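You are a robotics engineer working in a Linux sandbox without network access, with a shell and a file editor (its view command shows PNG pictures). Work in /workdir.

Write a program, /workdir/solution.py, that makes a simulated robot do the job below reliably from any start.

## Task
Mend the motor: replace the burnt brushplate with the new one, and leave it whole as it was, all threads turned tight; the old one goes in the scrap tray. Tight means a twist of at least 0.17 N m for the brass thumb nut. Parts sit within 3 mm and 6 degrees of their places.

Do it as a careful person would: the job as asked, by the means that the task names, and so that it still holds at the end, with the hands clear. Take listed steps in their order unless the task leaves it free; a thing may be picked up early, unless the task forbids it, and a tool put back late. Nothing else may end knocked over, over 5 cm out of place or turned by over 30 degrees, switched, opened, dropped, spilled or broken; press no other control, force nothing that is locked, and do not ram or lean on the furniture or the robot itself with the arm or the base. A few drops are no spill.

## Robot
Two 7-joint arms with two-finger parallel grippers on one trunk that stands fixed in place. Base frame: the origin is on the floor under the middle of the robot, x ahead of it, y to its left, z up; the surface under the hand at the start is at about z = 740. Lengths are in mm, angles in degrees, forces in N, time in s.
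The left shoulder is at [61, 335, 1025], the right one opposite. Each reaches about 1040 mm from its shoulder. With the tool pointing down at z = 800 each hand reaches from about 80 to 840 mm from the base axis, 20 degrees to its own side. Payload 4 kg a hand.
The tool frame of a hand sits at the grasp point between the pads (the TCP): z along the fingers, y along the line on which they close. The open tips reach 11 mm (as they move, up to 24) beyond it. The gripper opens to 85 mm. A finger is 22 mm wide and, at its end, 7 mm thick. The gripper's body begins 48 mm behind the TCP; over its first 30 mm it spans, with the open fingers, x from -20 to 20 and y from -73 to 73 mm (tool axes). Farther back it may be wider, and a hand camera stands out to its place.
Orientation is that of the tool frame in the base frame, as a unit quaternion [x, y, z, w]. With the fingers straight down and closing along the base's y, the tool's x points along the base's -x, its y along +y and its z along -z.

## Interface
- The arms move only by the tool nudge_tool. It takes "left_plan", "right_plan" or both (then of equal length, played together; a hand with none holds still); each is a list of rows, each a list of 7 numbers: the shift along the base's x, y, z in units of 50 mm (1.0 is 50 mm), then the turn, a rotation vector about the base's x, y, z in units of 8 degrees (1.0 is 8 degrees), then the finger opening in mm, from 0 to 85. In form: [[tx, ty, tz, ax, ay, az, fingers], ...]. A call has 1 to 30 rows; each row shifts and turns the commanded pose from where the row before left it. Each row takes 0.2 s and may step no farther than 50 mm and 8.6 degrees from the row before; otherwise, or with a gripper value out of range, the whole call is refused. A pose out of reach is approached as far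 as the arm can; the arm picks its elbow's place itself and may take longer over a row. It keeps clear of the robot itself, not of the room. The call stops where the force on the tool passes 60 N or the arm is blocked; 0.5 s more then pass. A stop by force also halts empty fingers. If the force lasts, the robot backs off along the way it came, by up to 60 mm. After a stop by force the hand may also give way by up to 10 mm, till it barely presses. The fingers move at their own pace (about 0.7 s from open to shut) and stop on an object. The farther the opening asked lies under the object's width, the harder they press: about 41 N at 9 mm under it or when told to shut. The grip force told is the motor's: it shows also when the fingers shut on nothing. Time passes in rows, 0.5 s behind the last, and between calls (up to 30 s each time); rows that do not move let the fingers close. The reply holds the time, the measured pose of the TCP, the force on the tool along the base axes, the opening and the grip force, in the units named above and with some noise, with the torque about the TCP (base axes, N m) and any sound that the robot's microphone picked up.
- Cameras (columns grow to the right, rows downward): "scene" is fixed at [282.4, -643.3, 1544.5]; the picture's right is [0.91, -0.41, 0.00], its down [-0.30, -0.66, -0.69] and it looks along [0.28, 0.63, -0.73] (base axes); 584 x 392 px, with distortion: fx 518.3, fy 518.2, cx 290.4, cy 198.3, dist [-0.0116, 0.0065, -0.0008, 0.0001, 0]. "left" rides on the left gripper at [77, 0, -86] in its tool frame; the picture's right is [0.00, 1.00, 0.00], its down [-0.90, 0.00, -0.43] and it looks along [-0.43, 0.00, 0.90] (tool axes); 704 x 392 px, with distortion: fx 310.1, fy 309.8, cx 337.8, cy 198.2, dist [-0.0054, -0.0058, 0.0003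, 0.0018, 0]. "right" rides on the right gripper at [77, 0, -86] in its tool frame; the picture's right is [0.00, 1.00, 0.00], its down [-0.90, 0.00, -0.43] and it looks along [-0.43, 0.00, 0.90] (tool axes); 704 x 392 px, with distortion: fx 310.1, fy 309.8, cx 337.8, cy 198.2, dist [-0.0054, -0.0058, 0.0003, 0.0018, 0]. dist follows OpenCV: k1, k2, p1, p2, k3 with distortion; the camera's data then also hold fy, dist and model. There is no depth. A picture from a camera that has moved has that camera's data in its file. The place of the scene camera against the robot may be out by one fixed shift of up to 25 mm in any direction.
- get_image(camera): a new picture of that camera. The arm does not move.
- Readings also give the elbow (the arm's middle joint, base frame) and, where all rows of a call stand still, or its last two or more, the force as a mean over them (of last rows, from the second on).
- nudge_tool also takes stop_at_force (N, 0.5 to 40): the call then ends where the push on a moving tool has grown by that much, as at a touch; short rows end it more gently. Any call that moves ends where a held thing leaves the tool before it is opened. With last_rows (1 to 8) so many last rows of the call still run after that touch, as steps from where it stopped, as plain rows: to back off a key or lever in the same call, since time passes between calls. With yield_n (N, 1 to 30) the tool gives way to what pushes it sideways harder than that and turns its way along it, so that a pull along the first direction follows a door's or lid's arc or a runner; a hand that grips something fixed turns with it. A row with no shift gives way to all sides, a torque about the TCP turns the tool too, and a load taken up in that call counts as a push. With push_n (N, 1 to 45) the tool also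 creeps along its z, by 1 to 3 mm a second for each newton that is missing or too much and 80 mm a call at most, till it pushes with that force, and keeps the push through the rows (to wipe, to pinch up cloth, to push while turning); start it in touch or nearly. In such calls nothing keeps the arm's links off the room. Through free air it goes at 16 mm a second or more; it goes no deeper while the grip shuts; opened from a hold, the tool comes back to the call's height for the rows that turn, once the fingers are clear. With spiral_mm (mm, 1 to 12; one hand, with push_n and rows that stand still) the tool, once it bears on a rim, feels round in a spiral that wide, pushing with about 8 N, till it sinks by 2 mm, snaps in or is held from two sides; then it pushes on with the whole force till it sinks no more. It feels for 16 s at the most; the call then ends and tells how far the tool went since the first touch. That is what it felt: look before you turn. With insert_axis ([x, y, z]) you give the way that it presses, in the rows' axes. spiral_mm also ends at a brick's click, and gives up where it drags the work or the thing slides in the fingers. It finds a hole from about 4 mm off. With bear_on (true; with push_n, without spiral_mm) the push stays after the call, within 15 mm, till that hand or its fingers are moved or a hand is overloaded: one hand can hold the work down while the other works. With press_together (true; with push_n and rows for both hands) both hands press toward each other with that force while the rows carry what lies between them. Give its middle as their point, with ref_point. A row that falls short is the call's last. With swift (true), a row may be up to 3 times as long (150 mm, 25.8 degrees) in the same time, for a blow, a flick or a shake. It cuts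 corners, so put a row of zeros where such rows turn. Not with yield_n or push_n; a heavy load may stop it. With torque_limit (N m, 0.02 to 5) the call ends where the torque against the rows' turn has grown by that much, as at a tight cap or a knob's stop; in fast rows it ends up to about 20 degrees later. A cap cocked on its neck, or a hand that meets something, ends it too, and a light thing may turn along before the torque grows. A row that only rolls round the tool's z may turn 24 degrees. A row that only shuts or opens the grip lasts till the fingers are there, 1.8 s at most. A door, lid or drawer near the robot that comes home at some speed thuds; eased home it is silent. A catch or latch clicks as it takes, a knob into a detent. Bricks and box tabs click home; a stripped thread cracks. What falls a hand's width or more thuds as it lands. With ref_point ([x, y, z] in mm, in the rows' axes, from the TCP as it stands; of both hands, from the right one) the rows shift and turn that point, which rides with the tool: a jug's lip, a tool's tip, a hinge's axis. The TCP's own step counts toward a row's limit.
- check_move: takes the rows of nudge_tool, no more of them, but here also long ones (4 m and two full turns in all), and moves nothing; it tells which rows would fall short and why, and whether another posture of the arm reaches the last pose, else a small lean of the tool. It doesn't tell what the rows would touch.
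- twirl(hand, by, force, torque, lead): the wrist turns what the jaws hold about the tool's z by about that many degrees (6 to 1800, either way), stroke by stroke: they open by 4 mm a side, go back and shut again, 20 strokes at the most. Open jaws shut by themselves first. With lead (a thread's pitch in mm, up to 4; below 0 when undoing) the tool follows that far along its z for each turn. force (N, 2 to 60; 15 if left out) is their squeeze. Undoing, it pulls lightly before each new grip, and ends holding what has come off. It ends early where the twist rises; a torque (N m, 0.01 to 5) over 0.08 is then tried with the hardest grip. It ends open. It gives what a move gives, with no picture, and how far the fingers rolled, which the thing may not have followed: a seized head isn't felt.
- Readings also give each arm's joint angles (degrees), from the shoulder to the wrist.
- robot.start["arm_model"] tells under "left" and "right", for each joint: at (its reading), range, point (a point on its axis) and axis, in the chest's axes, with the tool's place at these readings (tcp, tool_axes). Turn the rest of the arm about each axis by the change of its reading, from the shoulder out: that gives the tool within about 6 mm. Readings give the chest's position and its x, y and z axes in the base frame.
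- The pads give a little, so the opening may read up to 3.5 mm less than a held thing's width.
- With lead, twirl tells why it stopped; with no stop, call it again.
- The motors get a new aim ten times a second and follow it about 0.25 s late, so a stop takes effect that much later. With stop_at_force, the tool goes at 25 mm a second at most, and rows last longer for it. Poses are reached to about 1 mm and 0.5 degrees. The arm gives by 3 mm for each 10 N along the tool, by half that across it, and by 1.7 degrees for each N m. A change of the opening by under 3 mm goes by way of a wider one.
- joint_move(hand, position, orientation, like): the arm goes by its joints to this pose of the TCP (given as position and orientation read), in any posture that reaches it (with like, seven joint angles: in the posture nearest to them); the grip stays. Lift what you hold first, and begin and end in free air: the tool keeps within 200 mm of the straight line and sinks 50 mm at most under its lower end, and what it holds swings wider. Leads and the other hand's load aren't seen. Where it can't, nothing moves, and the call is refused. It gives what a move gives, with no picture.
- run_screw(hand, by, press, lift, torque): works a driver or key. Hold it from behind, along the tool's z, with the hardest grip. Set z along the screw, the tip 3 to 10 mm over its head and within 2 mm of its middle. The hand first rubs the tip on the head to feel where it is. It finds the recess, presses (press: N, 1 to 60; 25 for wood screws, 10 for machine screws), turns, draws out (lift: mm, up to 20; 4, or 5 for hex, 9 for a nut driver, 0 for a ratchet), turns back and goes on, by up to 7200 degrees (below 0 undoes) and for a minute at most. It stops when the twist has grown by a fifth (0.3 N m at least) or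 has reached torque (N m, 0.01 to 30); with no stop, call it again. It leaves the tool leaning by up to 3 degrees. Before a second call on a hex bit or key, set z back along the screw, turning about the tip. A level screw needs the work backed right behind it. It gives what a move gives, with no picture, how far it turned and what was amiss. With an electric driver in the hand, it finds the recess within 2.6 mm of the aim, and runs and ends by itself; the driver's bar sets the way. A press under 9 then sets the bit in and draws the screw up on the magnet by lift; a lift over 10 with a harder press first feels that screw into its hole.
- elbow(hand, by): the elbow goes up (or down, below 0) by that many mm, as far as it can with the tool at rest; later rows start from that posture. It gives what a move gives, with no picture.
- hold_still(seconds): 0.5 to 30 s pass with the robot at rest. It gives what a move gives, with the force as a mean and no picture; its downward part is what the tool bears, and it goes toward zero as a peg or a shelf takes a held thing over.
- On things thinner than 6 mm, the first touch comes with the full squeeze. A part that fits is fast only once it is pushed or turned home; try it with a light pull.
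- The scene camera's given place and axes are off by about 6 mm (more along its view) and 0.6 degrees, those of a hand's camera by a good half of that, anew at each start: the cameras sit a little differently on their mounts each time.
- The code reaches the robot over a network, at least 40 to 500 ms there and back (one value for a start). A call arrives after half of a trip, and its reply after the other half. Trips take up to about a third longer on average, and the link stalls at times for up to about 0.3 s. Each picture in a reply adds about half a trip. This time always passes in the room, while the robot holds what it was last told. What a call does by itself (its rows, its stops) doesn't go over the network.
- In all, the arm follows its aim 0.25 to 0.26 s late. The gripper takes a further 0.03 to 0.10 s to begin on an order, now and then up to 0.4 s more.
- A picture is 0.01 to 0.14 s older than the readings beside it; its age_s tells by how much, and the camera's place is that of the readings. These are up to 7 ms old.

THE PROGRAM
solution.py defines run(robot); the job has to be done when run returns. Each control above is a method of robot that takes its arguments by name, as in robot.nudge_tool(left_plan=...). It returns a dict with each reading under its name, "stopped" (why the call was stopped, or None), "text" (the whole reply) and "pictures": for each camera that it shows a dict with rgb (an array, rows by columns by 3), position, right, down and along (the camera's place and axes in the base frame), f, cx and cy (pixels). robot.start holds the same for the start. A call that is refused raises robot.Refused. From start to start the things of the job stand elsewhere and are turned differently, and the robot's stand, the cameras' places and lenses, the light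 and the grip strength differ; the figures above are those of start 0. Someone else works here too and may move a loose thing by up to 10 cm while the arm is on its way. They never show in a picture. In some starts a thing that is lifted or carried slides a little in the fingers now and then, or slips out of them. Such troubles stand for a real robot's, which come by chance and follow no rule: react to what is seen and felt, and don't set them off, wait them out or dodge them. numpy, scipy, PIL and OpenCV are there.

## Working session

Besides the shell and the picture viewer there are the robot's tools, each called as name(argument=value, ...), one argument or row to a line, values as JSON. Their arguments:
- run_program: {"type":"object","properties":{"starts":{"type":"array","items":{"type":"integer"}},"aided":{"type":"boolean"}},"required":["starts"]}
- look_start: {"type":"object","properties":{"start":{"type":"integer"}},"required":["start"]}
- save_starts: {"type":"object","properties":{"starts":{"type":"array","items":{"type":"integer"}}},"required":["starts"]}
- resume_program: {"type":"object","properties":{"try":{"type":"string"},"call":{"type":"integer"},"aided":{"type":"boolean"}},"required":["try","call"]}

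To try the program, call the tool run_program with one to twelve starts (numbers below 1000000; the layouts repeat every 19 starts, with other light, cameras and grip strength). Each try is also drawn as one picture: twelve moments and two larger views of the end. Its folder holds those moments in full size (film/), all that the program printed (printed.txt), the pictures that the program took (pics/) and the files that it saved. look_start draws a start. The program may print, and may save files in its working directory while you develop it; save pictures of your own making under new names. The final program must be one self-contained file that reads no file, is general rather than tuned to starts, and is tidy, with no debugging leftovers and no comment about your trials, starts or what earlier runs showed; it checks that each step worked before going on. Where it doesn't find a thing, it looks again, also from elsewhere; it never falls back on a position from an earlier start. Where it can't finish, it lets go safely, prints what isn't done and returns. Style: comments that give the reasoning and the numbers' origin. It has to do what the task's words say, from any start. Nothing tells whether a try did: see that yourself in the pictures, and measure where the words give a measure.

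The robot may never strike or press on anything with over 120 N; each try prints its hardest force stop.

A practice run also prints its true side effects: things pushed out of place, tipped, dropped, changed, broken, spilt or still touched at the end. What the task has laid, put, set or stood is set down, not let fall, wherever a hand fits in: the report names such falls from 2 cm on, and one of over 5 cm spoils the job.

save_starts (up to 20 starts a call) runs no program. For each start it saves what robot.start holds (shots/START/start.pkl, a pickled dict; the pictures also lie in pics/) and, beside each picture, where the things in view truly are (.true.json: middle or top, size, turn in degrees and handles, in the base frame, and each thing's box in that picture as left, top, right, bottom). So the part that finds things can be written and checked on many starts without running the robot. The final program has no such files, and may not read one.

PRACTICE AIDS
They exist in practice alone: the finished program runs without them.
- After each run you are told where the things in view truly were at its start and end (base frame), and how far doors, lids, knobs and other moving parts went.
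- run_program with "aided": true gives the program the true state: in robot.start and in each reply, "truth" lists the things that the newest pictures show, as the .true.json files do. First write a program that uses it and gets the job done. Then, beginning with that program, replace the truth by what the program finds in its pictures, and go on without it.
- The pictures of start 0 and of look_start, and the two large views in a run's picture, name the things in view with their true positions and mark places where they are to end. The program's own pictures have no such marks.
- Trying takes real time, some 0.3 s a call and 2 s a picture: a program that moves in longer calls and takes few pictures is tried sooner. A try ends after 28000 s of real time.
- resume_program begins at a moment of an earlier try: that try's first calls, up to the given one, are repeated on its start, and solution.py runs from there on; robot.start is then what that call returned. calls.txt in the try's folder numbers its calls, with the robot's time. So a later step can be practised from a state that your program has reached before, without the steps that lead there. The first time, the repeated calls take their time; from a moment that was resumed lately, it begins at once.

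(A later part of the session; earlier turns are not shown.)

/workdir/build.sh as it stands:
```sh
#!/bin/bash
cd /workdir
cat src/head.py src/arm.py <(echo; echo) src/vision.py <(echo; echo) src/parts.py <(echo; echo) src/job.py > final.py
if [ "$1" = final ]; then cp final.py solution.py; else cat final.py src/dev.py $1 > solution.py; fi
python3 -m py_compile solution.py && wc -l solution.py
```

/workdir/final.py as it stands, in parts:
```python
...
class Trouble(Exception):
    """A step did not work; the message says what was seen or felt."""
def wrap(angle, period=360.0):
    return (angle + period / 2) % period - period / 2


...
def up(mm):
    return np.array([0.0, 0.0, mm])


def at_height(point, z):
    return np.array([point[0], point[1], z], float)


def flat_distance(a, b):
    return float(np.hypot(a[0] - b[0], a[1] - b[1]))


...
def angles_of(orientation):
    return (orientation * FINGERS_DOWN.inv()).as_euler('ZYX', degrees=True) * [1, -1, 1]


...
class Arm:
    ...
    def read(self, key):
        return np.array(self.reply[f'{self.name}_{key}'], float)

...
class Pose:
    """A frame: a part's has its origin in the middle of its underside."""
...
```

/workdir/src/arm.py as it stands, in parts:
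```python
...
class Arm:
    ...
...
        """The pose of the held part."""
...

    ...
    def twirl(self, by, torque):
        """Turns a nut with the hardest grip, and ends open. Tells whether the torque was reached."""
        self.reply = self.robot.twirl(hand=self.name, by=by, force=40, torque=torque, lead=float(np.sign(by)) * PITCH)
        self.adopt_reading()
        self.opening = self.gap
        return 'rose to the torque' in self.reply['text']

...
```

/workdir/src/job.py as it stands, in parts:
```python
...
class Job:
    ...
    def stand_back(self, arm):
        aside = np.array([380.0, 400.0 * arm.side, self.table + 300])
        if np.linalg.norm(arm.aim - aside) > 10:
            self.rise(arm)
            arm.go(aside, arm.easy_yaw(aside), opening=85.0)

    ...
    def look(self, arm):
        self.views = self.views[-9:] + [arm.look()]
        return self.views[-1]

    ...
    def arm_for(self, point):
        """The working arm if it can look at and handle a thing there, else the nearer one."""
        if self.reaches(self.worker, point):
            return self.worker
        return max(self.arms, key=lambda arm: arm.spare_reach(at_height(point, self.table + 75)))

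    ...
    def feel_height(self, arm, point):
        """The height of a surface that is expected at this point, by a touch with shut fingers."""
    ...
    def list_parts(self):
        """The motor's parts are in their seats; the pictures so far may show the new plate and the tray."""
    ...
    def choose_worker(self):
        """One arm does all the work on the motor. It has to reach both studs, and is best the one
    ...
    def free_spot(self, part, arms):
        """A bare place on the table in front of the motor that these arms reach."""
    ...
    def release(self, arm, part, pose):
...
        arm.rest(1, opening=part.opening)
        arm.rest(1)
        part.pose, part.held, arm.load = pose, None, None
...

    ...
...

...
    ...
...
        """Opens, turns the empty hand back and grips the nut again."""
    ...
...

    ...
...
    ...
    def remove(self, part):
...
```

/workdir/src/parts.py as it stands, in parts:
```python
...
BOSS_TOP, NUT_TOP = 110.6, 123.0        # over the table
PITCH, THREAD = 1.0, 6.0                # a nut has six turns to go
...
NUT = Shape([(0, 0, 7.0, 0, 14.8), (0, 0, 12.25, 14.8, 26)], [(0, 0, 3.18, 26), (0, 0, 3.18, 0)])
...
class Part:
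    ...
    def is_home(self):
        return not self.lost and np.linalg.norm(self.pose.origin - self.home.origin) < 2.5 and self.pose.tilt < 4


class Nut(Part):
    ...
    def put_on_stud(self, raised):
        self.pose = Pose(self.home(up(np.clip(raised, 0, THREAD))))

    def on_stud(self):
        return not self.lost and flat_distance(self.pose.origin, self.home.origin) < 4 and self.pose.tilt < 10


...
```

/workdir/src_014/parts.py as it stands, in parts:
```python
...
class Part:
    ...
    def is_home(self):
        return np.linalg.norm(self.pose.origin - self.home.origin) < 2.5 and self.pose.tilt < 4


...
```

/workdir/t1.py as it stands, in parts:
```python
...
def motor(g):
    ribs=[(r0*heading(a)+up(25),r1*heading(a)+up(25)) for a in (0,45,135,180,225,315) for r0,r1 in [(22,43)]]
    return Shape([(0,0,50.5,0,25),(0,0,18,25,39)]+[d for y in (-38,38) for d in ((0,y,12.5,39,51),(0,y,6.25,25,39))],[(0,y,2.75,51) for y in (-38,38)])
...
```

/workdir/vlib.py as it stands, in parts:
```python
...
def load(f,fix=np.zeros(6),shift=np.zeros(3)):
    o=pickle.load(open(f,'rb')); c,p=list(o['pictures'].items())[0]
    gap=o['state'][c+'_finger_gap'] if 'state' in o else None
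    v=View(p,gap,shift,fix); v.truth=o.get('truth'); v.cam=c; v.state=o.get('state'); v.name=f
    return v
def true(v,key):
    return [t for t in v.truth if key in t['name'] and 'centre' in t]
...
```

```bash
                point = arm.within_reach(self.motor.origin + [-150, aside, 260])
                self.travel(arm, point, arm.easy_yaw(point))
                self.look(arm)
            for spot in spots:
                if self.is_bare(spot, radius + 12):
                    return spot
        raise Trouble(f'there is no free place for the {part.name}')

    def is_bare(self, spot, radius):
        """By the newest picture that shows the place: plain grey, without edges."""
        for view in reversed(self.views):
            points, colour, shown = view.plan(spot, radius, 3.0)
            inside = np.linalg.norm(points - spot, axis=-1) <= radius
            raised = self.motor(up(50))     # the body, lifted to the nuts' top, stands for the whole motor
            if shown[inside].all() and not BODY.hides(points[inside] - raised, view.eye - raised, 5.0).any():
                slope = np.hypot(*np.gradient(colour.mean(-1)))[inside]
                return has_tint(colour[inside], 'grey').mean() > 0.98 and slope.max() < 0.05
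        return False

    # ---- handling

    def sight(self, arm, part, onward=None):
        """Brings the hand over the part, turned for the grip, and measures it from there.
        Returns the yaw for the grip, one from which the wrist can also turn to `onward`."""
        grips = [g for g in part.grips if onward is None or arm.unwound(onward.yaw + g, onward.origin) is not None]
        for _ in range(4):
            before = part.pose
            yaw = self.choose_yaw(arm, part, before(up(part.hold)), [before.yaw + g for g in grips])
            self.approach(arm, arm.within_reach(before.origin + up(part.shape.height + 50)), yaw, 85.0)
            self.confirm(self.look(arm), part, 2 * part.shape.radius)
            turn = wrap(part.pose.yaw - before.yaw)
            if flat_distance(part.pose.origin, before.origin) < 8 and abs(turn) < 10:
                return yaw + turn
        raise Trouble(f'the {part.name} does not lie still')

    def grip_point(self, part):
        tcp = part.pose(up(part.hold))
        if isinstance(part, Nut) and self.over_motor(tcp):
            # The fingertips sweep across the cover's boss, and have to stay over it.
            tcp[2] = max(tcp[2], self.table + BOSS_TOP + 3 + tip_reach(part.width))
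        return tcp

    def note_grip(self, arm, part):
        if abs(arm.gap - part.width + 0.5) > 3.0:
            raise Trouble(f'the fingers shut to {arm.gap:.0f} mm on the {part.name}')
        part.held = Pose(arm.position, arm.orientation).inverse() * part.pose
        part.held.origin[1] = 0.0       # the fingers centre it
        arm.load = part

    def grip(self, arm, part, yaw):
        """Goes down round the part, along its axis, and shuts the fingers on it."""
        tcp = self.grip_point(part)
        angles = angles_near(Rotation.from_rotvec(np.cross(up(1), part.pose.axis)) * attitude(yaw), yaw)
        arm.go(part.pose(up(part.shape.height + tip_reach(part.opening) + 6)), *angles, part.opening, step=20)
        arm.rest(2)
        if arm.feel(tcp, 6.0, step=4.0):
            if arm.position[2] > tcp[2] + 4:
                raise Trouble(f'the fingers met something on the way down to the {part.name}')
            arm.go(arm.aim + up(2))
        arm.rest(1, opening=0.0)
        arm.rest(2)
        self.note_grip(arm, part)

    def holds(self, arm, part):
        return arm.gap > part.width - 4 and arm.read('grip_force') > 10

    def check_hold(self, arm, part):
        if not self.holds(arm, part):
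            raise Trouble(f'the {part.name} has slipped out of the fingers')

    def lift(self, arm, part):
        """Straight up, slowly till the part is off the studs or the table."""
        free = self.table + (part.seat + part.entry + 4 if self.over_motor(arm.aim) else 14)
        way = free - arm.carried(part).origin[2]
        if way > 0 and arm.feel(arm.aim + up(way), 20.0, step=4.0):
            raise Trouble(f'the {part.name} does not come up')
        self.check_hold(arm, part)
        self.rise(arm)
        self.check_hold(arm, part)

    def take(self, arm, part, onward=None):
        self.use(arm)
        if not arm.calibrated:
            self.calibrate_on(arm, part)
        self.grip(arm, part, self.sight(arm, part, onward))
        self.lift(arm, part)

    def fetch(self, arm, part, onward=None):
        """Gets a part into this hand, by way of the other one if it lies out of reach."""
        place = part.pose.origin
        first = self.worker if self.over_motor(place) else arm if self.reaches(arm, place) else self.other(arm)
        if first is not arm:
            self.take(first, part)
            self.park(first, part, self.arms)
        self.take(arm, part, onward)

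    def measure_hold(self, arm, part):
        """Sees how the part sits in the fingers now."""
        self.check_hold(arm, part)
        view = arm.look()
        guess = view.tool * part.held
        level, support = view.fit(part.shape, guess, [2, 2, 0, 0, 0, part.yaw_slack / 2])
        pose, free_support = best_fit(
            view.fit(part.shape, guess.nudged([*view.tool.turn.apply([x, 0, z]), 0, 0, 0]),
                     [3, 3, 3, 3, 3, part.yaw_slack / 2], reaches=(7, 5, 3, 2, 2))
            for x, z in ((0, 0), (-4, 0), (4, 0), (0, 5)))
        # Height and tilt are seen less well than the fingers keep them: only a clear change counts.
        change = np.degrees((pose.turn * level.turn.inv()).magnitude())
        if abs(pose.origin[2] - level.origin[2]) < 1.2 and change < 2.5 or free_support < support + 0.03:
            pose, free_support = level, support
        if free_support < 0.8 * part.least_support:
            raise Trouble(f'the {part.name} is not seen in the fingers')
        part.held = view.tool.inverse() * pose

    def tool_for(self, part, place, yaw):
        """TCP and angles that give the held part this pose; `yaw` is near the hand's yaw there."""
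        tool = place * part.held.inverse()
        return tool.origin, angles_near(tool.turn, yaw)

    def turned_with(self, part, origin, yaw):
        """The level pose that the held part has at a place when the hand has this yaw."""
        return Pose(origin, yaw=(Pose(origin, attitude(yaw)) * part.held).yaw)

    def release(self, arm, part, pose):
        """Opens, and draws the fingers back till they are clear of the part."""
        arm.rest(1, opening=part.opening)
        arm.rest(1)
        part.pose, part.held, arm.load = pose, None, None
        way = part.shape.height + tip_reach(part.opening) + 6 - part.hold
        arm.go(arm.aim - arm.orientation.apply(up(way)), step=8)

    def set_down(self, arm, part, spot):
        """Stands the held part on a level place and lets go once that bears it. If it touches
        too early, it may have slid in the fingers, so it is measured once more."""
        yaw = self.choose_yaw(arm, part, spot + up(part.hold), arm.yaw + np.arange(0, 360, 15))
        self.travel(arm, spot, yaw)
        for _ in range(2):
            self.measure_hold(arm, part)
            place = self.turned_with(part, spot, yaw)
            tcp, angles = self.tool_for(part, place, yaw)
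            arm.go(tcp + up(46), *angles, step=30)      # over the tallest loose thing
            touched = arm.feel(tcp + up(4), 4.0, step=5.0) or arm.feel(tcp - up(8), 2.5, step=1.0)
            self.check_hold(arm, part)
            if touched and arm.position[2] < tcp[2] + 3.5:
                return self.release(arm, part, place)
            arm.go(tcp + up(46), step=15)
        self.bad_spots.append(spot)
        raise Trouble(f'the {part.name} found no footing at the expected height')

    def park(self, arm, part, arms=None):
        """Sets the held part aside, where these arms reach it, and sees that it lies there."""
        self.set_down(arm, part, self.free_spot(part, arms or [arm]))
        arm.go(arm.aim + up(25), opening=85.0)
        self.confirm(self.look(arm), part, 30)

    def thread(self, arm, part, home, yaw, sink=0.0):
        """Lowers the held part over the studs or the shaft, to `sink` mm over its seat. The holes
        leave about a millimetre of play, so misses are followed by tries a millimetre aside."""
        tries = [(0, 0)] * 2 + [(r, a) for r, count in ((1.1, 6), (2.1, 10)) for a in np.arange(count) * 360 / count]
        self.travel(arm, home.origin, yaw)
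        for number, (aside, direction) in enumerate(tries):
            if number in (0, 1, 5, 9, 13):
                self.measure_hold(arm, part)
            tcp, angles = self.tool_for(part, home.nudged([*aside * heading(direction), 0, 0, 0]), yaw)
            arm.go(tcp + up(part.entry + 6), *angles, step=10)
            arm.feel(tcp + up(max(part.entry - 5, sink - 1)), 4.0, step=1.5)
            self.check_hold(arm, part)
            if arm.position[2] - tcp[2] < part.entry - 2.5:
                break
            arm.go(arm.aim + up(4), step=4)
        else:
            raise Trouble(f'the {part.name} does not go on')
        for force, short in ((7.0, 1.0), (9.0, 1.0), (12.0, 1.0), (15.0, 2.0)):
            arm.feel(at_height(arm.aim, tcp[2] + sink - 2.5), force, step=2.0)
            self.check_hold(arm, part)
            if arm.position[2] - tcp[2] < sink + short:
                return
            # It rubs: give way to the side push (the arm yields 0.15 mm a newton).
            arm.rest(3)
            arm.go(arm.aim + np.clip(0.2 * arm.read('wrist_force') * [1, 1, 0], -0.8, 0.8) + up(0.5))
        raise Trouble(f'the {part.name} stops short of its seat')

    # ---- the nuts

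    def stroke_ends(self, nut):
        """The yaws between which the wrist turns a nut, a little inside its range."""
        high = self.worker.yaw_range(nut.home.origin)[1]
        return high - 312, high

    def stroke(self, nut, to_yaw, pull=0.0, **options):
        """Turns a gripped nut about its stud, following the thread and pulling by `pull` mm more."""
        arm, first = self.worker, self.worker.yaw
        axis = at_height(nut.home.origin, arm.aim[2])
        step = 24.0 if np.abs(arm.angles[1:]).max() < 0.5 else 8.4      # only a pure roll may be quick
        turns = np.linspace(0, to_yaw - first, int(np.ceil(abs(to_yaw - first) / step)) + 1)[1:]
        poses = [(Pose(axis, yaw=turn)(arm.aim - axis)
                  + up(max(PITCH * turn / 360, -nut.raised) + pull * min(1.0, abs(turn) / 48)),
                  arm.angles + [turn, 0, 0], 0.0) for turn in turns]
        stopped = arm.play(poses + poses[-1:] * 2, **options)
        nut.put_on_stud(nut.raised + PITCH * (arm.yaw - first) / 360)
        self.check_hold(arm, nut)
        return stopped

    def regrip(self, nut, yaw):
        """Opens, turns the empty hand back and grips the nut again."""
        arm = self.worker
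        arm.rest(1, opening=nut.opening)
        nut.held = arm.load = None
        if np.abs(arm.angles[1:]).max() >= 0.5:
            arm.go(self.grip_point(nut), arm.yaw)
        start, angles, tcp = arm.aim, arm.angles, self.grip_point(nut)
        count = int(abs(yaw - arm.yaw) // 24) + 1
        poses = [(start + (tcp - start) * k, angles + (np.array([yaw, 0, 0]) - angles) * k, nut.opening)
                 for k in np.arange(1, count + 1) / count]
        stopped = arm.play(poses + [(*poses[-1][:2], 0.0)])
        if stopped:
            raise Trouble(f'turning back round the {nut.name}: {stopped}')
        arm.aim = at_height(arm.aim, arm.position[2])       # long rolls let the height drift
        self.note_grip(arm, nut)

    def grip_on_stud(self, nut, yaw):
        arm = self.use(self.worker)
        nut.put_on_stud(nut.raised)
        self.approach(arm, arm.within_reach(nut.pose(up(nut.hold + 25))), yaw, nut.opening)
        self.grip(arm, nut, yaw)

    def undo(self, nut):
        """Unscrews a nut. It leaves the thread only if it is pulled meanwhile, so the hand leads
        the thread by 3 mm (some 5 N); it is off when that pull is gone and it comes up freely."""
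        arm, (low, high) = self.worker, self.stroke_ends(nut)
        self.grip_on_stud(nut, low)
        for _ in range(11):
            stopped = self.stroke(nut, high, pull=3.0)
            if stopped:
                raise Trouble(f'undoing the {nut.name}: {stopped}')
            way = nut.home.origin[2] + nut.entry + 4 - arm.carried(nut).origin[2]
            if (arm.read('wrist_force')[2] > -2.0 or nut.raised > THREAD - 0.01) \
                    and not arm.feel(arm.aim + up(way), 4.0, step=1.5):
                nut.pose = Pose(self.motor(up(BOSS_TOP)))       # no longer on its stud
                return self.lift(arm, nut)
            self.regrip(nut, low)
        # The pads have slipped on it all along; the twirl grips harder.
        nut.put_on_stud(0.0)
        self.regrip(nut, (low + high) / 2)
        arm.twirl(-90, 1.0)
        self.release(arm, nut, nut.pose)
        raise Trouble(f'the {nut.name} does not come off')

    def run_down(self, nut):
        """Turns the gripped nut down till the twist rises at about the end of the thread, or
        a stroke beyond that, since weak pads slip before it does."""
        low, high = self.stroke_ends(nut)
        push = 0.8      # starts the thread
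        while True:
            was_down = nut.raised < 0.01
            stopped = self.stroke(nut, low, pull=-push, torque_limit=0.22)
            if was_down or stopped and nut.raised < 1.0:
                return nut.put_on_stud(0.0)
            if stopped and high - self.worker.yaw < 20:
                raise Trouble(f'the {nut.name} jams')
            self.regrip(nut, high)
            push = 0.0

    def tighten(self, nut):
        """Twists with 0.3 N m, well over the 0.17 asked, or with 0.24 if the pads slip before
        that. A jolt can pass for the torque, so it has to be reached twice running."""
        reached = False
        for torque in (0.3, 0.3, 0.3, 0.24, 0.24, 0.24, 0.24):
            self.regrip(nut, sum(self.stroke_ends(nut)) / 2 + 60)
            before, reached = reached, self.worker.twirl(120, torque)
            if before and reached:
                return self.release(self.worker, nut, nut.home)
        self.release(self.worker, nut, nut.home)
        raise Trouble(f'the {nut.name} does not draw tight')

    # ---- the steps; each may be begun again after trouble

    def remove(self, part):
        """Takes a part off the motor and sets it on the table."""
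        if isinstance(part, Nut) and part.on_stud():
            self.undo(part)
        elif self.over_motor(part.pose.origin):
            self.take(self.worker, part)
        else:
            return
        self.park(self.worker, part)

    def note_way_round(self):
        """The new plate is to go in the same way round as the burnt one sits."""
        self.sight(self.use(self.worker), self.old)
        if not self.old.is_home():
            raise Trouble('the burnt brushplate is not seen in its seat')
        self.new.home = self.old.home = self.old.pose

    def check_tray(self, arm):
        """Looks at the tray again, past the held plate, from one side of it or the other."""
        near = self.tray.origin
        yaw = arm.easy_yaw(near)
        for side, back in ((1, 0), (-1, 0), (1, 110), (-1, 110), (1, -110)):
            point = at_height(near, self.table + 200) + side * 190 * heading(yaw + 90) - back * heading(yaw)
            point = arm.within_reach(point)
            self.travel(arm, point, arm.easy_yaw(point))
            if self.note_tray(self.look(arm), near, 260):
                return
        raise Trouble('the scrap tray is not seen')

    def is_scrapped(self):
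        # Lying flat, the plate has 24 mm of room to each side in the tray.
        return self.off_tray_middle(self.old.pose.origin) < 24 and self.old.pose.tilt < 4

    def scrap(self):
        if self.is_scrapped():
            return
        arm = self.arm_for(self.tray.origin)
        self.fetch(arm, self.old)
        self.check_tray(arm)
        if not self.reaches(arm, self.tray.origin):
            raise Trouble(f'the tray is out of reach of the {arm.name} arm')
        self.set_down(arm, self.old, self.tray.origin)
        self.rise(arm)
        view = self.look(arm)
        self.note_tray(view, self.tray.origin, 150)
        self.confirm(view, self.old, 40)
        if not self.is_scrapped():
            raise Trouble('the burnt brushplate does not lie flat in the tray')

    def install(self, part):
        arm = self.worker
        if part.is_home() and abs(wrap(part.pose.yaw - part.home.yaw)) < 6:
            return
        self.fetch(arm, part, part.home)
        yaw = arm.unwound(angles_of((part.home * part.held.inverse()).turn)[0], part.home.origin)
        if yaw is None:
            raise Trouble(f'the wrist cannot turn the {part.name} to its place')
        self.thread(arm, part, part.home, yaw)
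        self.release(arm, part, part.home)
        arm.go(arm.within_reach(part.home(up(part.shape.height + 50))), opening=85.0)
        if not part.seated(self.look(arm)):
            part.lost = True
            raise Trouble(f'the {part.name} is not seen in its seat')

    def screw_on(self, nut):
        arm, high = self.worker, self.stroke_ends(nut)[1]
        if nut.on_stud():
            self.grip_on_stud(nut, high)
        else:
            self.fetch(arm, nut)
            self.thread(arm, nut, self.turned_with(nut, nut.home.origin, high), high, sink=THREAD)
            nut.put_on_stud(THREAD)
        self.run_down(nut)
        self.tighten(nut)
        proud = self.feel_height(arm, nut.home(up(NUT.height))) - self.table - NUT_TOP
        if proud > 2.0:
            nut.put_on_stud(proud)
            self.remove(nut)
            raise Trouble(f'the {nut.name} drew tight {proud:.1f} mm too high')

    def steps(self):
        yield 'find the motor', self.find_motor
        yield 'measure the motor', self.measure_motor
        yield 'find the new brushplate and the scrap tray', self.find_missing
        for part in (*self.nuts, self.cover, self.disc):
            yield f'take off the {part.name}', lambda: self.remove(part)
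        yield 'see how the burnt brushplate sits', self.note_way_round
        yield 'put the burnt brushplate in the scrap tray', self.scrap
        for part in (self.new, self.disc, self.cover):
            yield f'fit the {part.name}', lambda: self.install(part)
        for nut in self.nuts:
            yield f'screw on the {nut.name}', lambda: self.screw_on(nut)

    # ---- trouble

    def free_hand(self):
        """What is still held is set aside, or left on its stud. The hand then goes up open."""
        arm = self.active
        part = arm.load
        arm.rest(3)
        if part and not self.holds(arm, part):
            carried = arm.carried(part)
            part.pose, part.lost = Pose(carried.origin, yaw=carried.yaw), True
            part.held = arm.load = None
        elif isinstance(part, Nut) and part.on_stud():
            self.release(arm, part, part.pose)
        elif part:
            self.lift(arm, part)
            self.park(arm, part)
        if arm.opening < 30:
            arm.rest(1, opening=float(np.clip(arm.gap + 12, 30, 85)))
        self.rise(arm)

    def let_go(self):
        """The last resort: a held part is lowered till something bears it."""
        arm = self.active
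        if arm.load:
            arm.feel(at_height(arm.aim, self.table + 15), 4.0, step=3.0)
            self.release(arm, arm.load, arm.load.pose)

    def attempt(self, name, *actions):
        """Tells whether all went well. A fault in one picture or move must not end the job."""
        try:
            for action in actions:
                action()
        except Exception as trouble:
            print(f'{name}: {trouble}')
            return False
        return True

    def run(self):
        for name, step in self.steps():
            recovery = [self.free_hand, self.find_missing] if self.worker and self.worker.calibrated else []
            if not (self.attempt(name, step) or any(self.attempt(name, *recovery, step) for _ in range(7))):
                print(f'Not done: {name}, and all that follows it.')
                if recovery and not self.attempt('set the part aside', self.free_hand):
                    self.attempt('let go', self.let_go)
                break
        for arm in self.arms:
            self.attempt('stand back', lambda: self.stand_back(arm))


def run(robot):
    Job(robot).run()
EOF
python3 - <<'EOF'
p='/workdir/src/arm.py'; s=open(p).read()
s=s.replace("""def tip_reach(opening):""","""def angles_near(orientation, yaw):
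    \"\"\"The same with the yaw counted on through whole turns, to lie near the given one.\"\"\"
    angles = angles_of(orientation)
    angles[0] = yaw + wrap(angles[0] - yaw)
    return angles


def tip_reach(opening):""")
s=s.replace("""        self.angles = angles_of(self.orientation)
        # The yaw is counted on through whole turns, as the last joint is.
        wound = bearing(self.aim - self.shoulder) + self.side * (180 - self.read('joint angles')[6])
        self.angles[0] = wound + wrap(self.angles[0] - wound)
""","""        # The last joint tells how far the wrist is wound.
        wound = bearing(self.aim - self.shoulder) + self.side * (180 - self.read('joint angles')[6])
        self.angles = angles_near(self.orientation, wound)
""")
s=s.replace("""        turn = angles_of(self.orientation) - self.angles
        self.aim, self.angles, self.doubt = self.position, self.angles + wrap(turn), 1.0
""","""        self.aim, self.angles, self.doubt = self.position, angles_near(self.orientation, self.yaw), 1.0
""")
s=s.replace("""    def spare_reach(self""","""    def carried(self, part):
        \"\"\"The pose of the held part.\"\"\"
        return Pose(self.position, self.orientation) * part.held

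    def spare_reach(self""")
open(p,'w').write(s)
EOF
```

```text
(no output)
```

```bash
cd /workdir && python3 - <<'EOF'
p='src/job.py'; s=open(p).read()
def rep(a,b):
    global s
    assert s.count(a)==1,(s.count(a),a)
    s=s.replace(a,b)
rep("""                nut.pose = Pose(self.motor(up(BOSS_TOP)))       # no longer on its stud
""","""                nut.pose = arm.carried(nut)
""")
a=s.index("    def run_down(self, nut):"); b=s.index("    # ---- the steps; each")
s=s[:a]+'''    def run_down(self, nut):
        """Turns the gripped nut down till the twist rises, or for one stroke beyond the end of
        the thread, since weak pads slip before it does. Lets go of it then."""
        arm, (low, high) = self.worker, self.stroke_ends(nut)
        push = 0.8      # starts the thread
        while True:
            was_down = nut.raised < 0.01
            stopped = self.stroke(nut, low, pull=-push, torque_limit=0.22)
            # A stop in mid-thread may be a jolt: it counts only if a fresh stroke stops at once.
            if was_down or stopped and (nut.raised < 1.0 or high - arm.yaw < 30):
                return self.release(arm, nut, nut.pose)
            self.regrip(nut, high)
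            push = 0.0

    def tighten(self, nut):
        """Twists with 0.3 N m, well over the 0.17 asked, or with 0.24 if the pads slip before
        that. A jolt can pass for the torque, so it has to be reached twice running."""
        arm, yaw = self.worker, sum(self.stroke_ends(nut)) / 2 + 60
        self.grip_on_stud(nut, yaw)
        reached = []
        for torque in (0.3, 0.3, 0.3, 0.24, 0.24, 0.24, 0.24):
            reached.append(arm.twirl(120, torque))
            if reached[-2:] == [True, True]:
                return self.release(arm, nut, nut.home)
            self.regrip(nut, yaw)
        raise Trouble(f'the {nut.name} does not draw tight')

'''+s[b:]
rep("""        self.run_down(nut)
        self.tighten(nut)
        proud = self.feel_height(arm, nut.home(up(NUT.height))) - self.table - NUT_TOP
        if proud > 2.0:
            nut.put_on_stud(proud)
            self.remove(nut)
            raise Trouble(f'the {nut.name} drew tight {proud:.1f} mm too high')
""","""        self.run_down(nut)
        # A nut that is stuck above its seat is not forced, but taken off and started anew.
        proud = self.feel_height(arm, nut.home(up(NUT.height))) - self.table - NUT_TOP
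        if proud > 2.0:
            nut.put_on_stud(proud)
            self.remove(nut)
            raise Trouble(f'the {nut.name} stopped {proud:.1f} mm above its seat')
        nut.put_on_stud(0.0)
        self.tighten(nut)
""")
open(p,'w').write(s)
p='src/parts.py'; s=open(p).read()
rep("""        return not self.lost and flat_distance(self.pose.origin, self.home.origin) < 4 and self.pose.tilt < 10""",
"""        return flat_distance(self.pose.origin, self.home.origin) < 4 and self.raised < THREAD + 2 and self.pose.tilt < 10""")
rep("""        return not self.lost and np.linalg.norm""","""        return np.linalg.norm""")
open(p,'w').write(s)
EOF
cat > src/dev.py <<'EOF'


# ======================= practice harness (not part of the final program)
import pickle, sys, functools, traceback
np.set_printoptions(suppress=True, precision=1, linewidth=200)
LOG = open('log.txt', 'w', buffering=1)
DEV = dict(job=None, n=0, calls=0, t=0, truth=None, depth=0, last=None)
def log(*a): print(f"[{DEV['calls']:3} {DEV['t']:6.1f}]", ' ' * DEV['depth'], *a, file=LOG)
KEY = {'nut': 13, 'cover': 19.5, 'disc': 5, 'new': 7.5, 'burnt': 7.5}
def truth_of(part, pose):
    key = [k for k in KEY if k in part.name][0]
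    c = [t for t in DEV['truth'] or [] if key in t['name'] and 'centre' in t]
    if not c or pose is None: return f'{part.name}: est {None if pose is None else pose.origin} {pose and round(pose.yaw, 1)} {pose and round(pose.tilt, 1)} truth {[(t["centre"], t["yaw"], t["tilt"]) for t in c]}'
    mid = pose(up(KEY[key])); t = min(c, key=lambda t: np.linalg.norm(mid - t['centre']))
    return f"{part.name}: err {mid - t['centre']} yaw {0 if key in ('nut',) else wrap(pose.yaw - t['yaw'] - 90):.1f} tilt {pose.tilt:.1f} | true {t['centre']} {t['yaw']} {t['tilt']}"
class Spy:
    def __init__(s, robot): s.r = robot; s.start = robot.start; s.Refused = robot.Refused; s.state = robot.start
    def __getattr__(s, name):
        def call(**k):
            DEV['calls'] += 1
            o = getattr(s.r, name)(**k)
            job = DEV['job']
            if name == 'get_image':
                arm = [a for a in job.arms if a.name == k['camera']]
                DEV['truth'] = o.get('truth'); DEV['n'] += 1
                p = dict(o['pictures'][k['camera']]); p['png'] = cv2.imencode('.png', p.pop('rgb'))[1]
                fr = [f.name for f in traceback.extract_stack() if f.name not in ('look', 'call', 'wrapped', '<lambda>', '<genexpr>')]
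                pickle.dump(dict(pictures={k['camera']: p}, truth=o.get('truth'), state={a: b for a, b in arm[0].reply.items() if a not in ('pictures', 'truth', 'arm_model')},
                                 fix=arm[0].mount_fix, shift=np.mean(arm[0].shifts, 0), table=job.table, motor=job.motor and (job.motor.origin, job.motor.yaw),
                                 tray=job.tray and (job.tray.origin, job.tray.yaw),
                                 parts=[(q.name, q.pose and (q.pose.origin, q.pose.turn.as_quat()), q.held and (q.held.origin, q.held.turn.as_quat())) for q in job.parts]),
                            open(f"p{DEV['calls']:03}_{fr[-1]}.pkl", 'wb'))
                log('picture', fr[-1])
            elif name != 'check_move':
                DEV['t'] = o['time']; h = 'left' if 'left_plan' in k or k.get('hand') == 'left' else 'right'
                arm = job.arms[h == 'right']
                goal = arm.aim + 50 * np.array(k[h + '_plan'])[:, :3].sum(0) if h + '_plan' in k else arm.aim
                e = angles_of(Rotation.from_quat(o[h + '_orientation']))
                extra = [l for l in o['text'].split('\n') if not l.startswith(('left_', 'right_', 'chest', 'time', 'left joints', 'right joints'))]
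                log(name[:5], h[0], len(k.get(h + '_plan', [])), {a: b for a, b in k.items() if 'plan' not in a} or '', np.array(o[h + '_position']), 'd', np.array(o[h + '_position']) - goal, e, 'F', o[h + '_wrist_force'], 'T', o[h + '_ft_torque'], 'gap', o[h + '_finger_gap'], o[h + '_grip_force'], 'J7', o[h + '_joint angles'][6], *[x.split('; the comm')[0] for x in extra])
            return o
        return call
def trace(name, after=None):
    f = getattr(Job, name)
    @functools.wraps(f)
    def wrapped(self, *a, **k):
        part = [x for x in a if isinstance(x, Part)]
        log('>', name, *[x.name for x in part]); DEV['depth'] += 1
        try:
            r = f(self, *a, **k)
        except Exception as t:
            if DEV['last'] is not t: log('TROUBLE', t if isinstance(t, Trouble) else traceback.format_exc())
            DEV['last'] = t
            raise
        finally:
            DEV['depth'] -= 1
        if after: log('<', name, after(self, a, part[0] if part else None, r))
        return r
    setattr(Job, name, wrapped)
for n in 'grip lift take set_down thread undo screw_on run_down tighten free_hand let_go release scrap install remove note_way_round find_missing stand_back'.split(): trace(n)
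for n in ('stand_up',):
    if hasattr(Job, n): trace(n)
trace('find_motor', lambda j, a, p, r: (j.motor.origin, j.motor.yaw))
trace('measure_motor', lambda j, a, p, r: (np.round(j.motor.origin, 2).tolist(), round(j.motor.yaw, 2), np.round(j.worker.mount_fix, 2).tolist(), j.worker.name))
trace('calibrate_on', lambda j, a, p, r: (np.round(a[0].mount_fix, 2).tolist(), truth_of(p, p.pose)))
trace('list_parts', lambda j, a, p, r: (j.new.pose.origin, j.new.lost, j.tray and j.tray.origin))
for n in ('confirm', 'hunt'): trace(n, lambda j, a, p, r: truth_of(p, p.pose))
trace('measure_hold', lambda j, a, p, r: f"held {p.held.origin} {angles_of(p.held.turn)} " + truth_of(p, a[0].carried(p)))
trace('feel_height', lambda j, a, p, r: round(r - a[1][2], 2))
trace('free_spot', lambda j, a, p, r: r)
trace('check_tray', lambda j, a, p, r: (j.tray.origin, [t.get('top') for t in DEV['truth'] or [] if 'tray' in t['name']]))
def audit(job):
    """With the aid: how much farther each nut turns under the hardest twist."""
    def yaw(nut):
        job.worker.look()
        t = min((t for t in DEV['truth'] if 'nut' in t['name']), key=lambda t: flat_distance(t['centre'], nut.home.origin))
        return t['yaw']
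    for nut in job.nuts:
        if not nut.is_home(): continue
        job.grip_on_stud(nut, sum(job.stroke_ends(nut)) / 2 + 60)
        a = yaw(nut); job.worker.twirl(90, 1.0); b = yaw(nut)
        job.release(job.worker, nut, nut.home)
        print('AUDIT', nut.name, 'turned on by', wrap(a - b))
    job.stand_back(job.worker)
def run(robot):
    job = DEV['job'] = Job(Spy(robot)); job.run()
    print('calls', DEV['calls'], 'pictures', DEV['n'], 'time', DEV['t'])
    if robot.start.get('truth') and job.worker: audit(job)
EOF
./build.sh && cat > t15.py <<'EOF'
exec(open('final.py').read())
import pickle,json,time
np.set_printoptions(suppress=True,precision=0)
class Rb: pass
for s in range(19):
    r=Rb(); r.start=pickle.load(open(f'shots/{s}/start.pkl','rb')); j=Job(r)
    T={t['name']:t for c in ('scene','left','right') for t in json.load(open(f'shots/{s}/pics/000_{c}.true.json'))['things'] if 'centre' in t or 'tray' in t['name']}
    M=np.array(T['motor end cover']['centre']); t0=time.time()
    j.motor=Pose(at_height(M,740)); j.list_parts(); t=T['scrap tray']; t=t.get('centre',t.get('top'))
    j.worker=j.active=j.choose_worker()
    seen=j.tray is not None
    if not seen: j.tray=Pose(at_height(t,744))
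    spots=[]
    for p in j.parts[:4]:
        try: p.pose=Pose(j.free_spot(p,[j.worker])); spots.append((p.pose.origin-M)[:2])
        except Exception: spots.append(None)
    print(s,j.worker.name[0],'new',not j.new.lost and (j.new.pose.origin-T['new brushplate']['centre'])[:2],round(wrap(j.new.pose.yaw-T['new brushplate']['yaw']-90)),round(j.new.pose.tilt),'tray',seen and (j.tray.origin-t)[:2],*spots,j.arm_for(t).name[0],j.arm_for(T['new brushplate']['centre']).name[0],round(time.time()-t0,1))
EOF
python3 t15.py
```

```text
1462 solution.py
0 r new [-6.  1.] 0 0 tray [-3. -4.] [-110.  -90.] [-140.   30.] [-230.  -50.] [-150. -180.] r r 1.9
1 r new [ 2. -1.] 0 0 tray [ 3. -4.] [-110.  -90.] [-110.   90.] [-190.    0.] [-180.  160.] r r 1.7
2 l new [-5. -4.] 1 0 tray [ 4. -1.] [-110.  -90.] [-110.   90.] [-190.    0.] [-180. -160.] r l 1.9
3 r new [-7. -0.] 0 0 tray [-1. -3.] [-110.  -90.] [-140.   20.] [-60. 240.] [-210.  -50.] r r 1.7
4 l new [-3.  0.] 0 0 tray [ 3. -4.] [-110.  -90.] [-140.   30.] [-180.  140.] [-200.  -50.] r l 1.7
5 r new [-4. -5.] 0 0 tray [-3.  0.] [-110.  -90.] [-110.   90.] [-190.    0.] [-150. -180.] r r 1.9
6 r new [1. 3.] 1 0 tray [2. 5.] [-110.  -90.] [-140.   30.] [-220.  -60.] [-190.  120.] r r 1.6
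7 r new [0. 0.] 0 0 tray [-2.  0.] [-110.  -90.] [-110.   90.] [-190.    0.] [-60. 180.] r l 1.6
8 r new [-2. -0.] 0 0 tray [-2. -4.] [-110.  -90.] [-140.  -10.] [-230.  -90.] [-160.  240.] r r 1.5
9 l new [ 0. -1.] -2 0 tray [-1.  0.] [-110.   90.] [-140.  -30.] [-80. 210.] [-200.   50.] r l 1.7
10 l new [-2.  0.] 0 0 tray [3. 3.] [-110.  -90.] [-110.   90.] [-190.    0.] [-60. 180.] l l 1.6
11 l new [-1.  2.] 0 0 tray [-4. -1.] [-110.  -90.] [-110.   90.] [-180.    0.] [-110. -190.] r l 1.7
12 r new [0. 2.] 0 0 tray [ 0. -3.] [-110.   90.] [-140.  -10.] [-190.  180.] [-230.   30.] r r 1.5
13 r new [-3. -2.] 0 0 tray [-3.  3.] [-110.  -90.] [-60. 130.] [-230.  -90.] [-150.  180.] r r 1.5
14 r new [-2. -2.] 0 0 tray [-1. -2.] [-110.  -90.] [-140.   30.] [-120. -210.] [-200.  -50.] r r 1.6
15 r new [-8. -6.] 0 0 tray [ 2. -3.] [-110.  -90.] [-140.   30.] [ -60. -200.] [-200.  -50.] r r 1.6
16 r new [-3. -3.] -1 0 tray [ 1. -3.] [-110.  -90.] [-110.   90.] [-190.    0.] [-180. -160.] r r 1.6
17 l new [-5. -4.] 0 0 tray [2. 3.] [-110.  -90.] [-110.   90.] [-190.    0.] [-70. 180.] r l 1.8
18 r new [-4.  1.] 0 0 tray [-2. -3.] [-110.  -90.] [-140.   30.] [-180.  140.] [-200.  -50.] r r 1.7
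```

```bash
cd /workdir && (python3 -m pyflakes final.py || true)
```

```text
python3.13: No module named pyflakes
```

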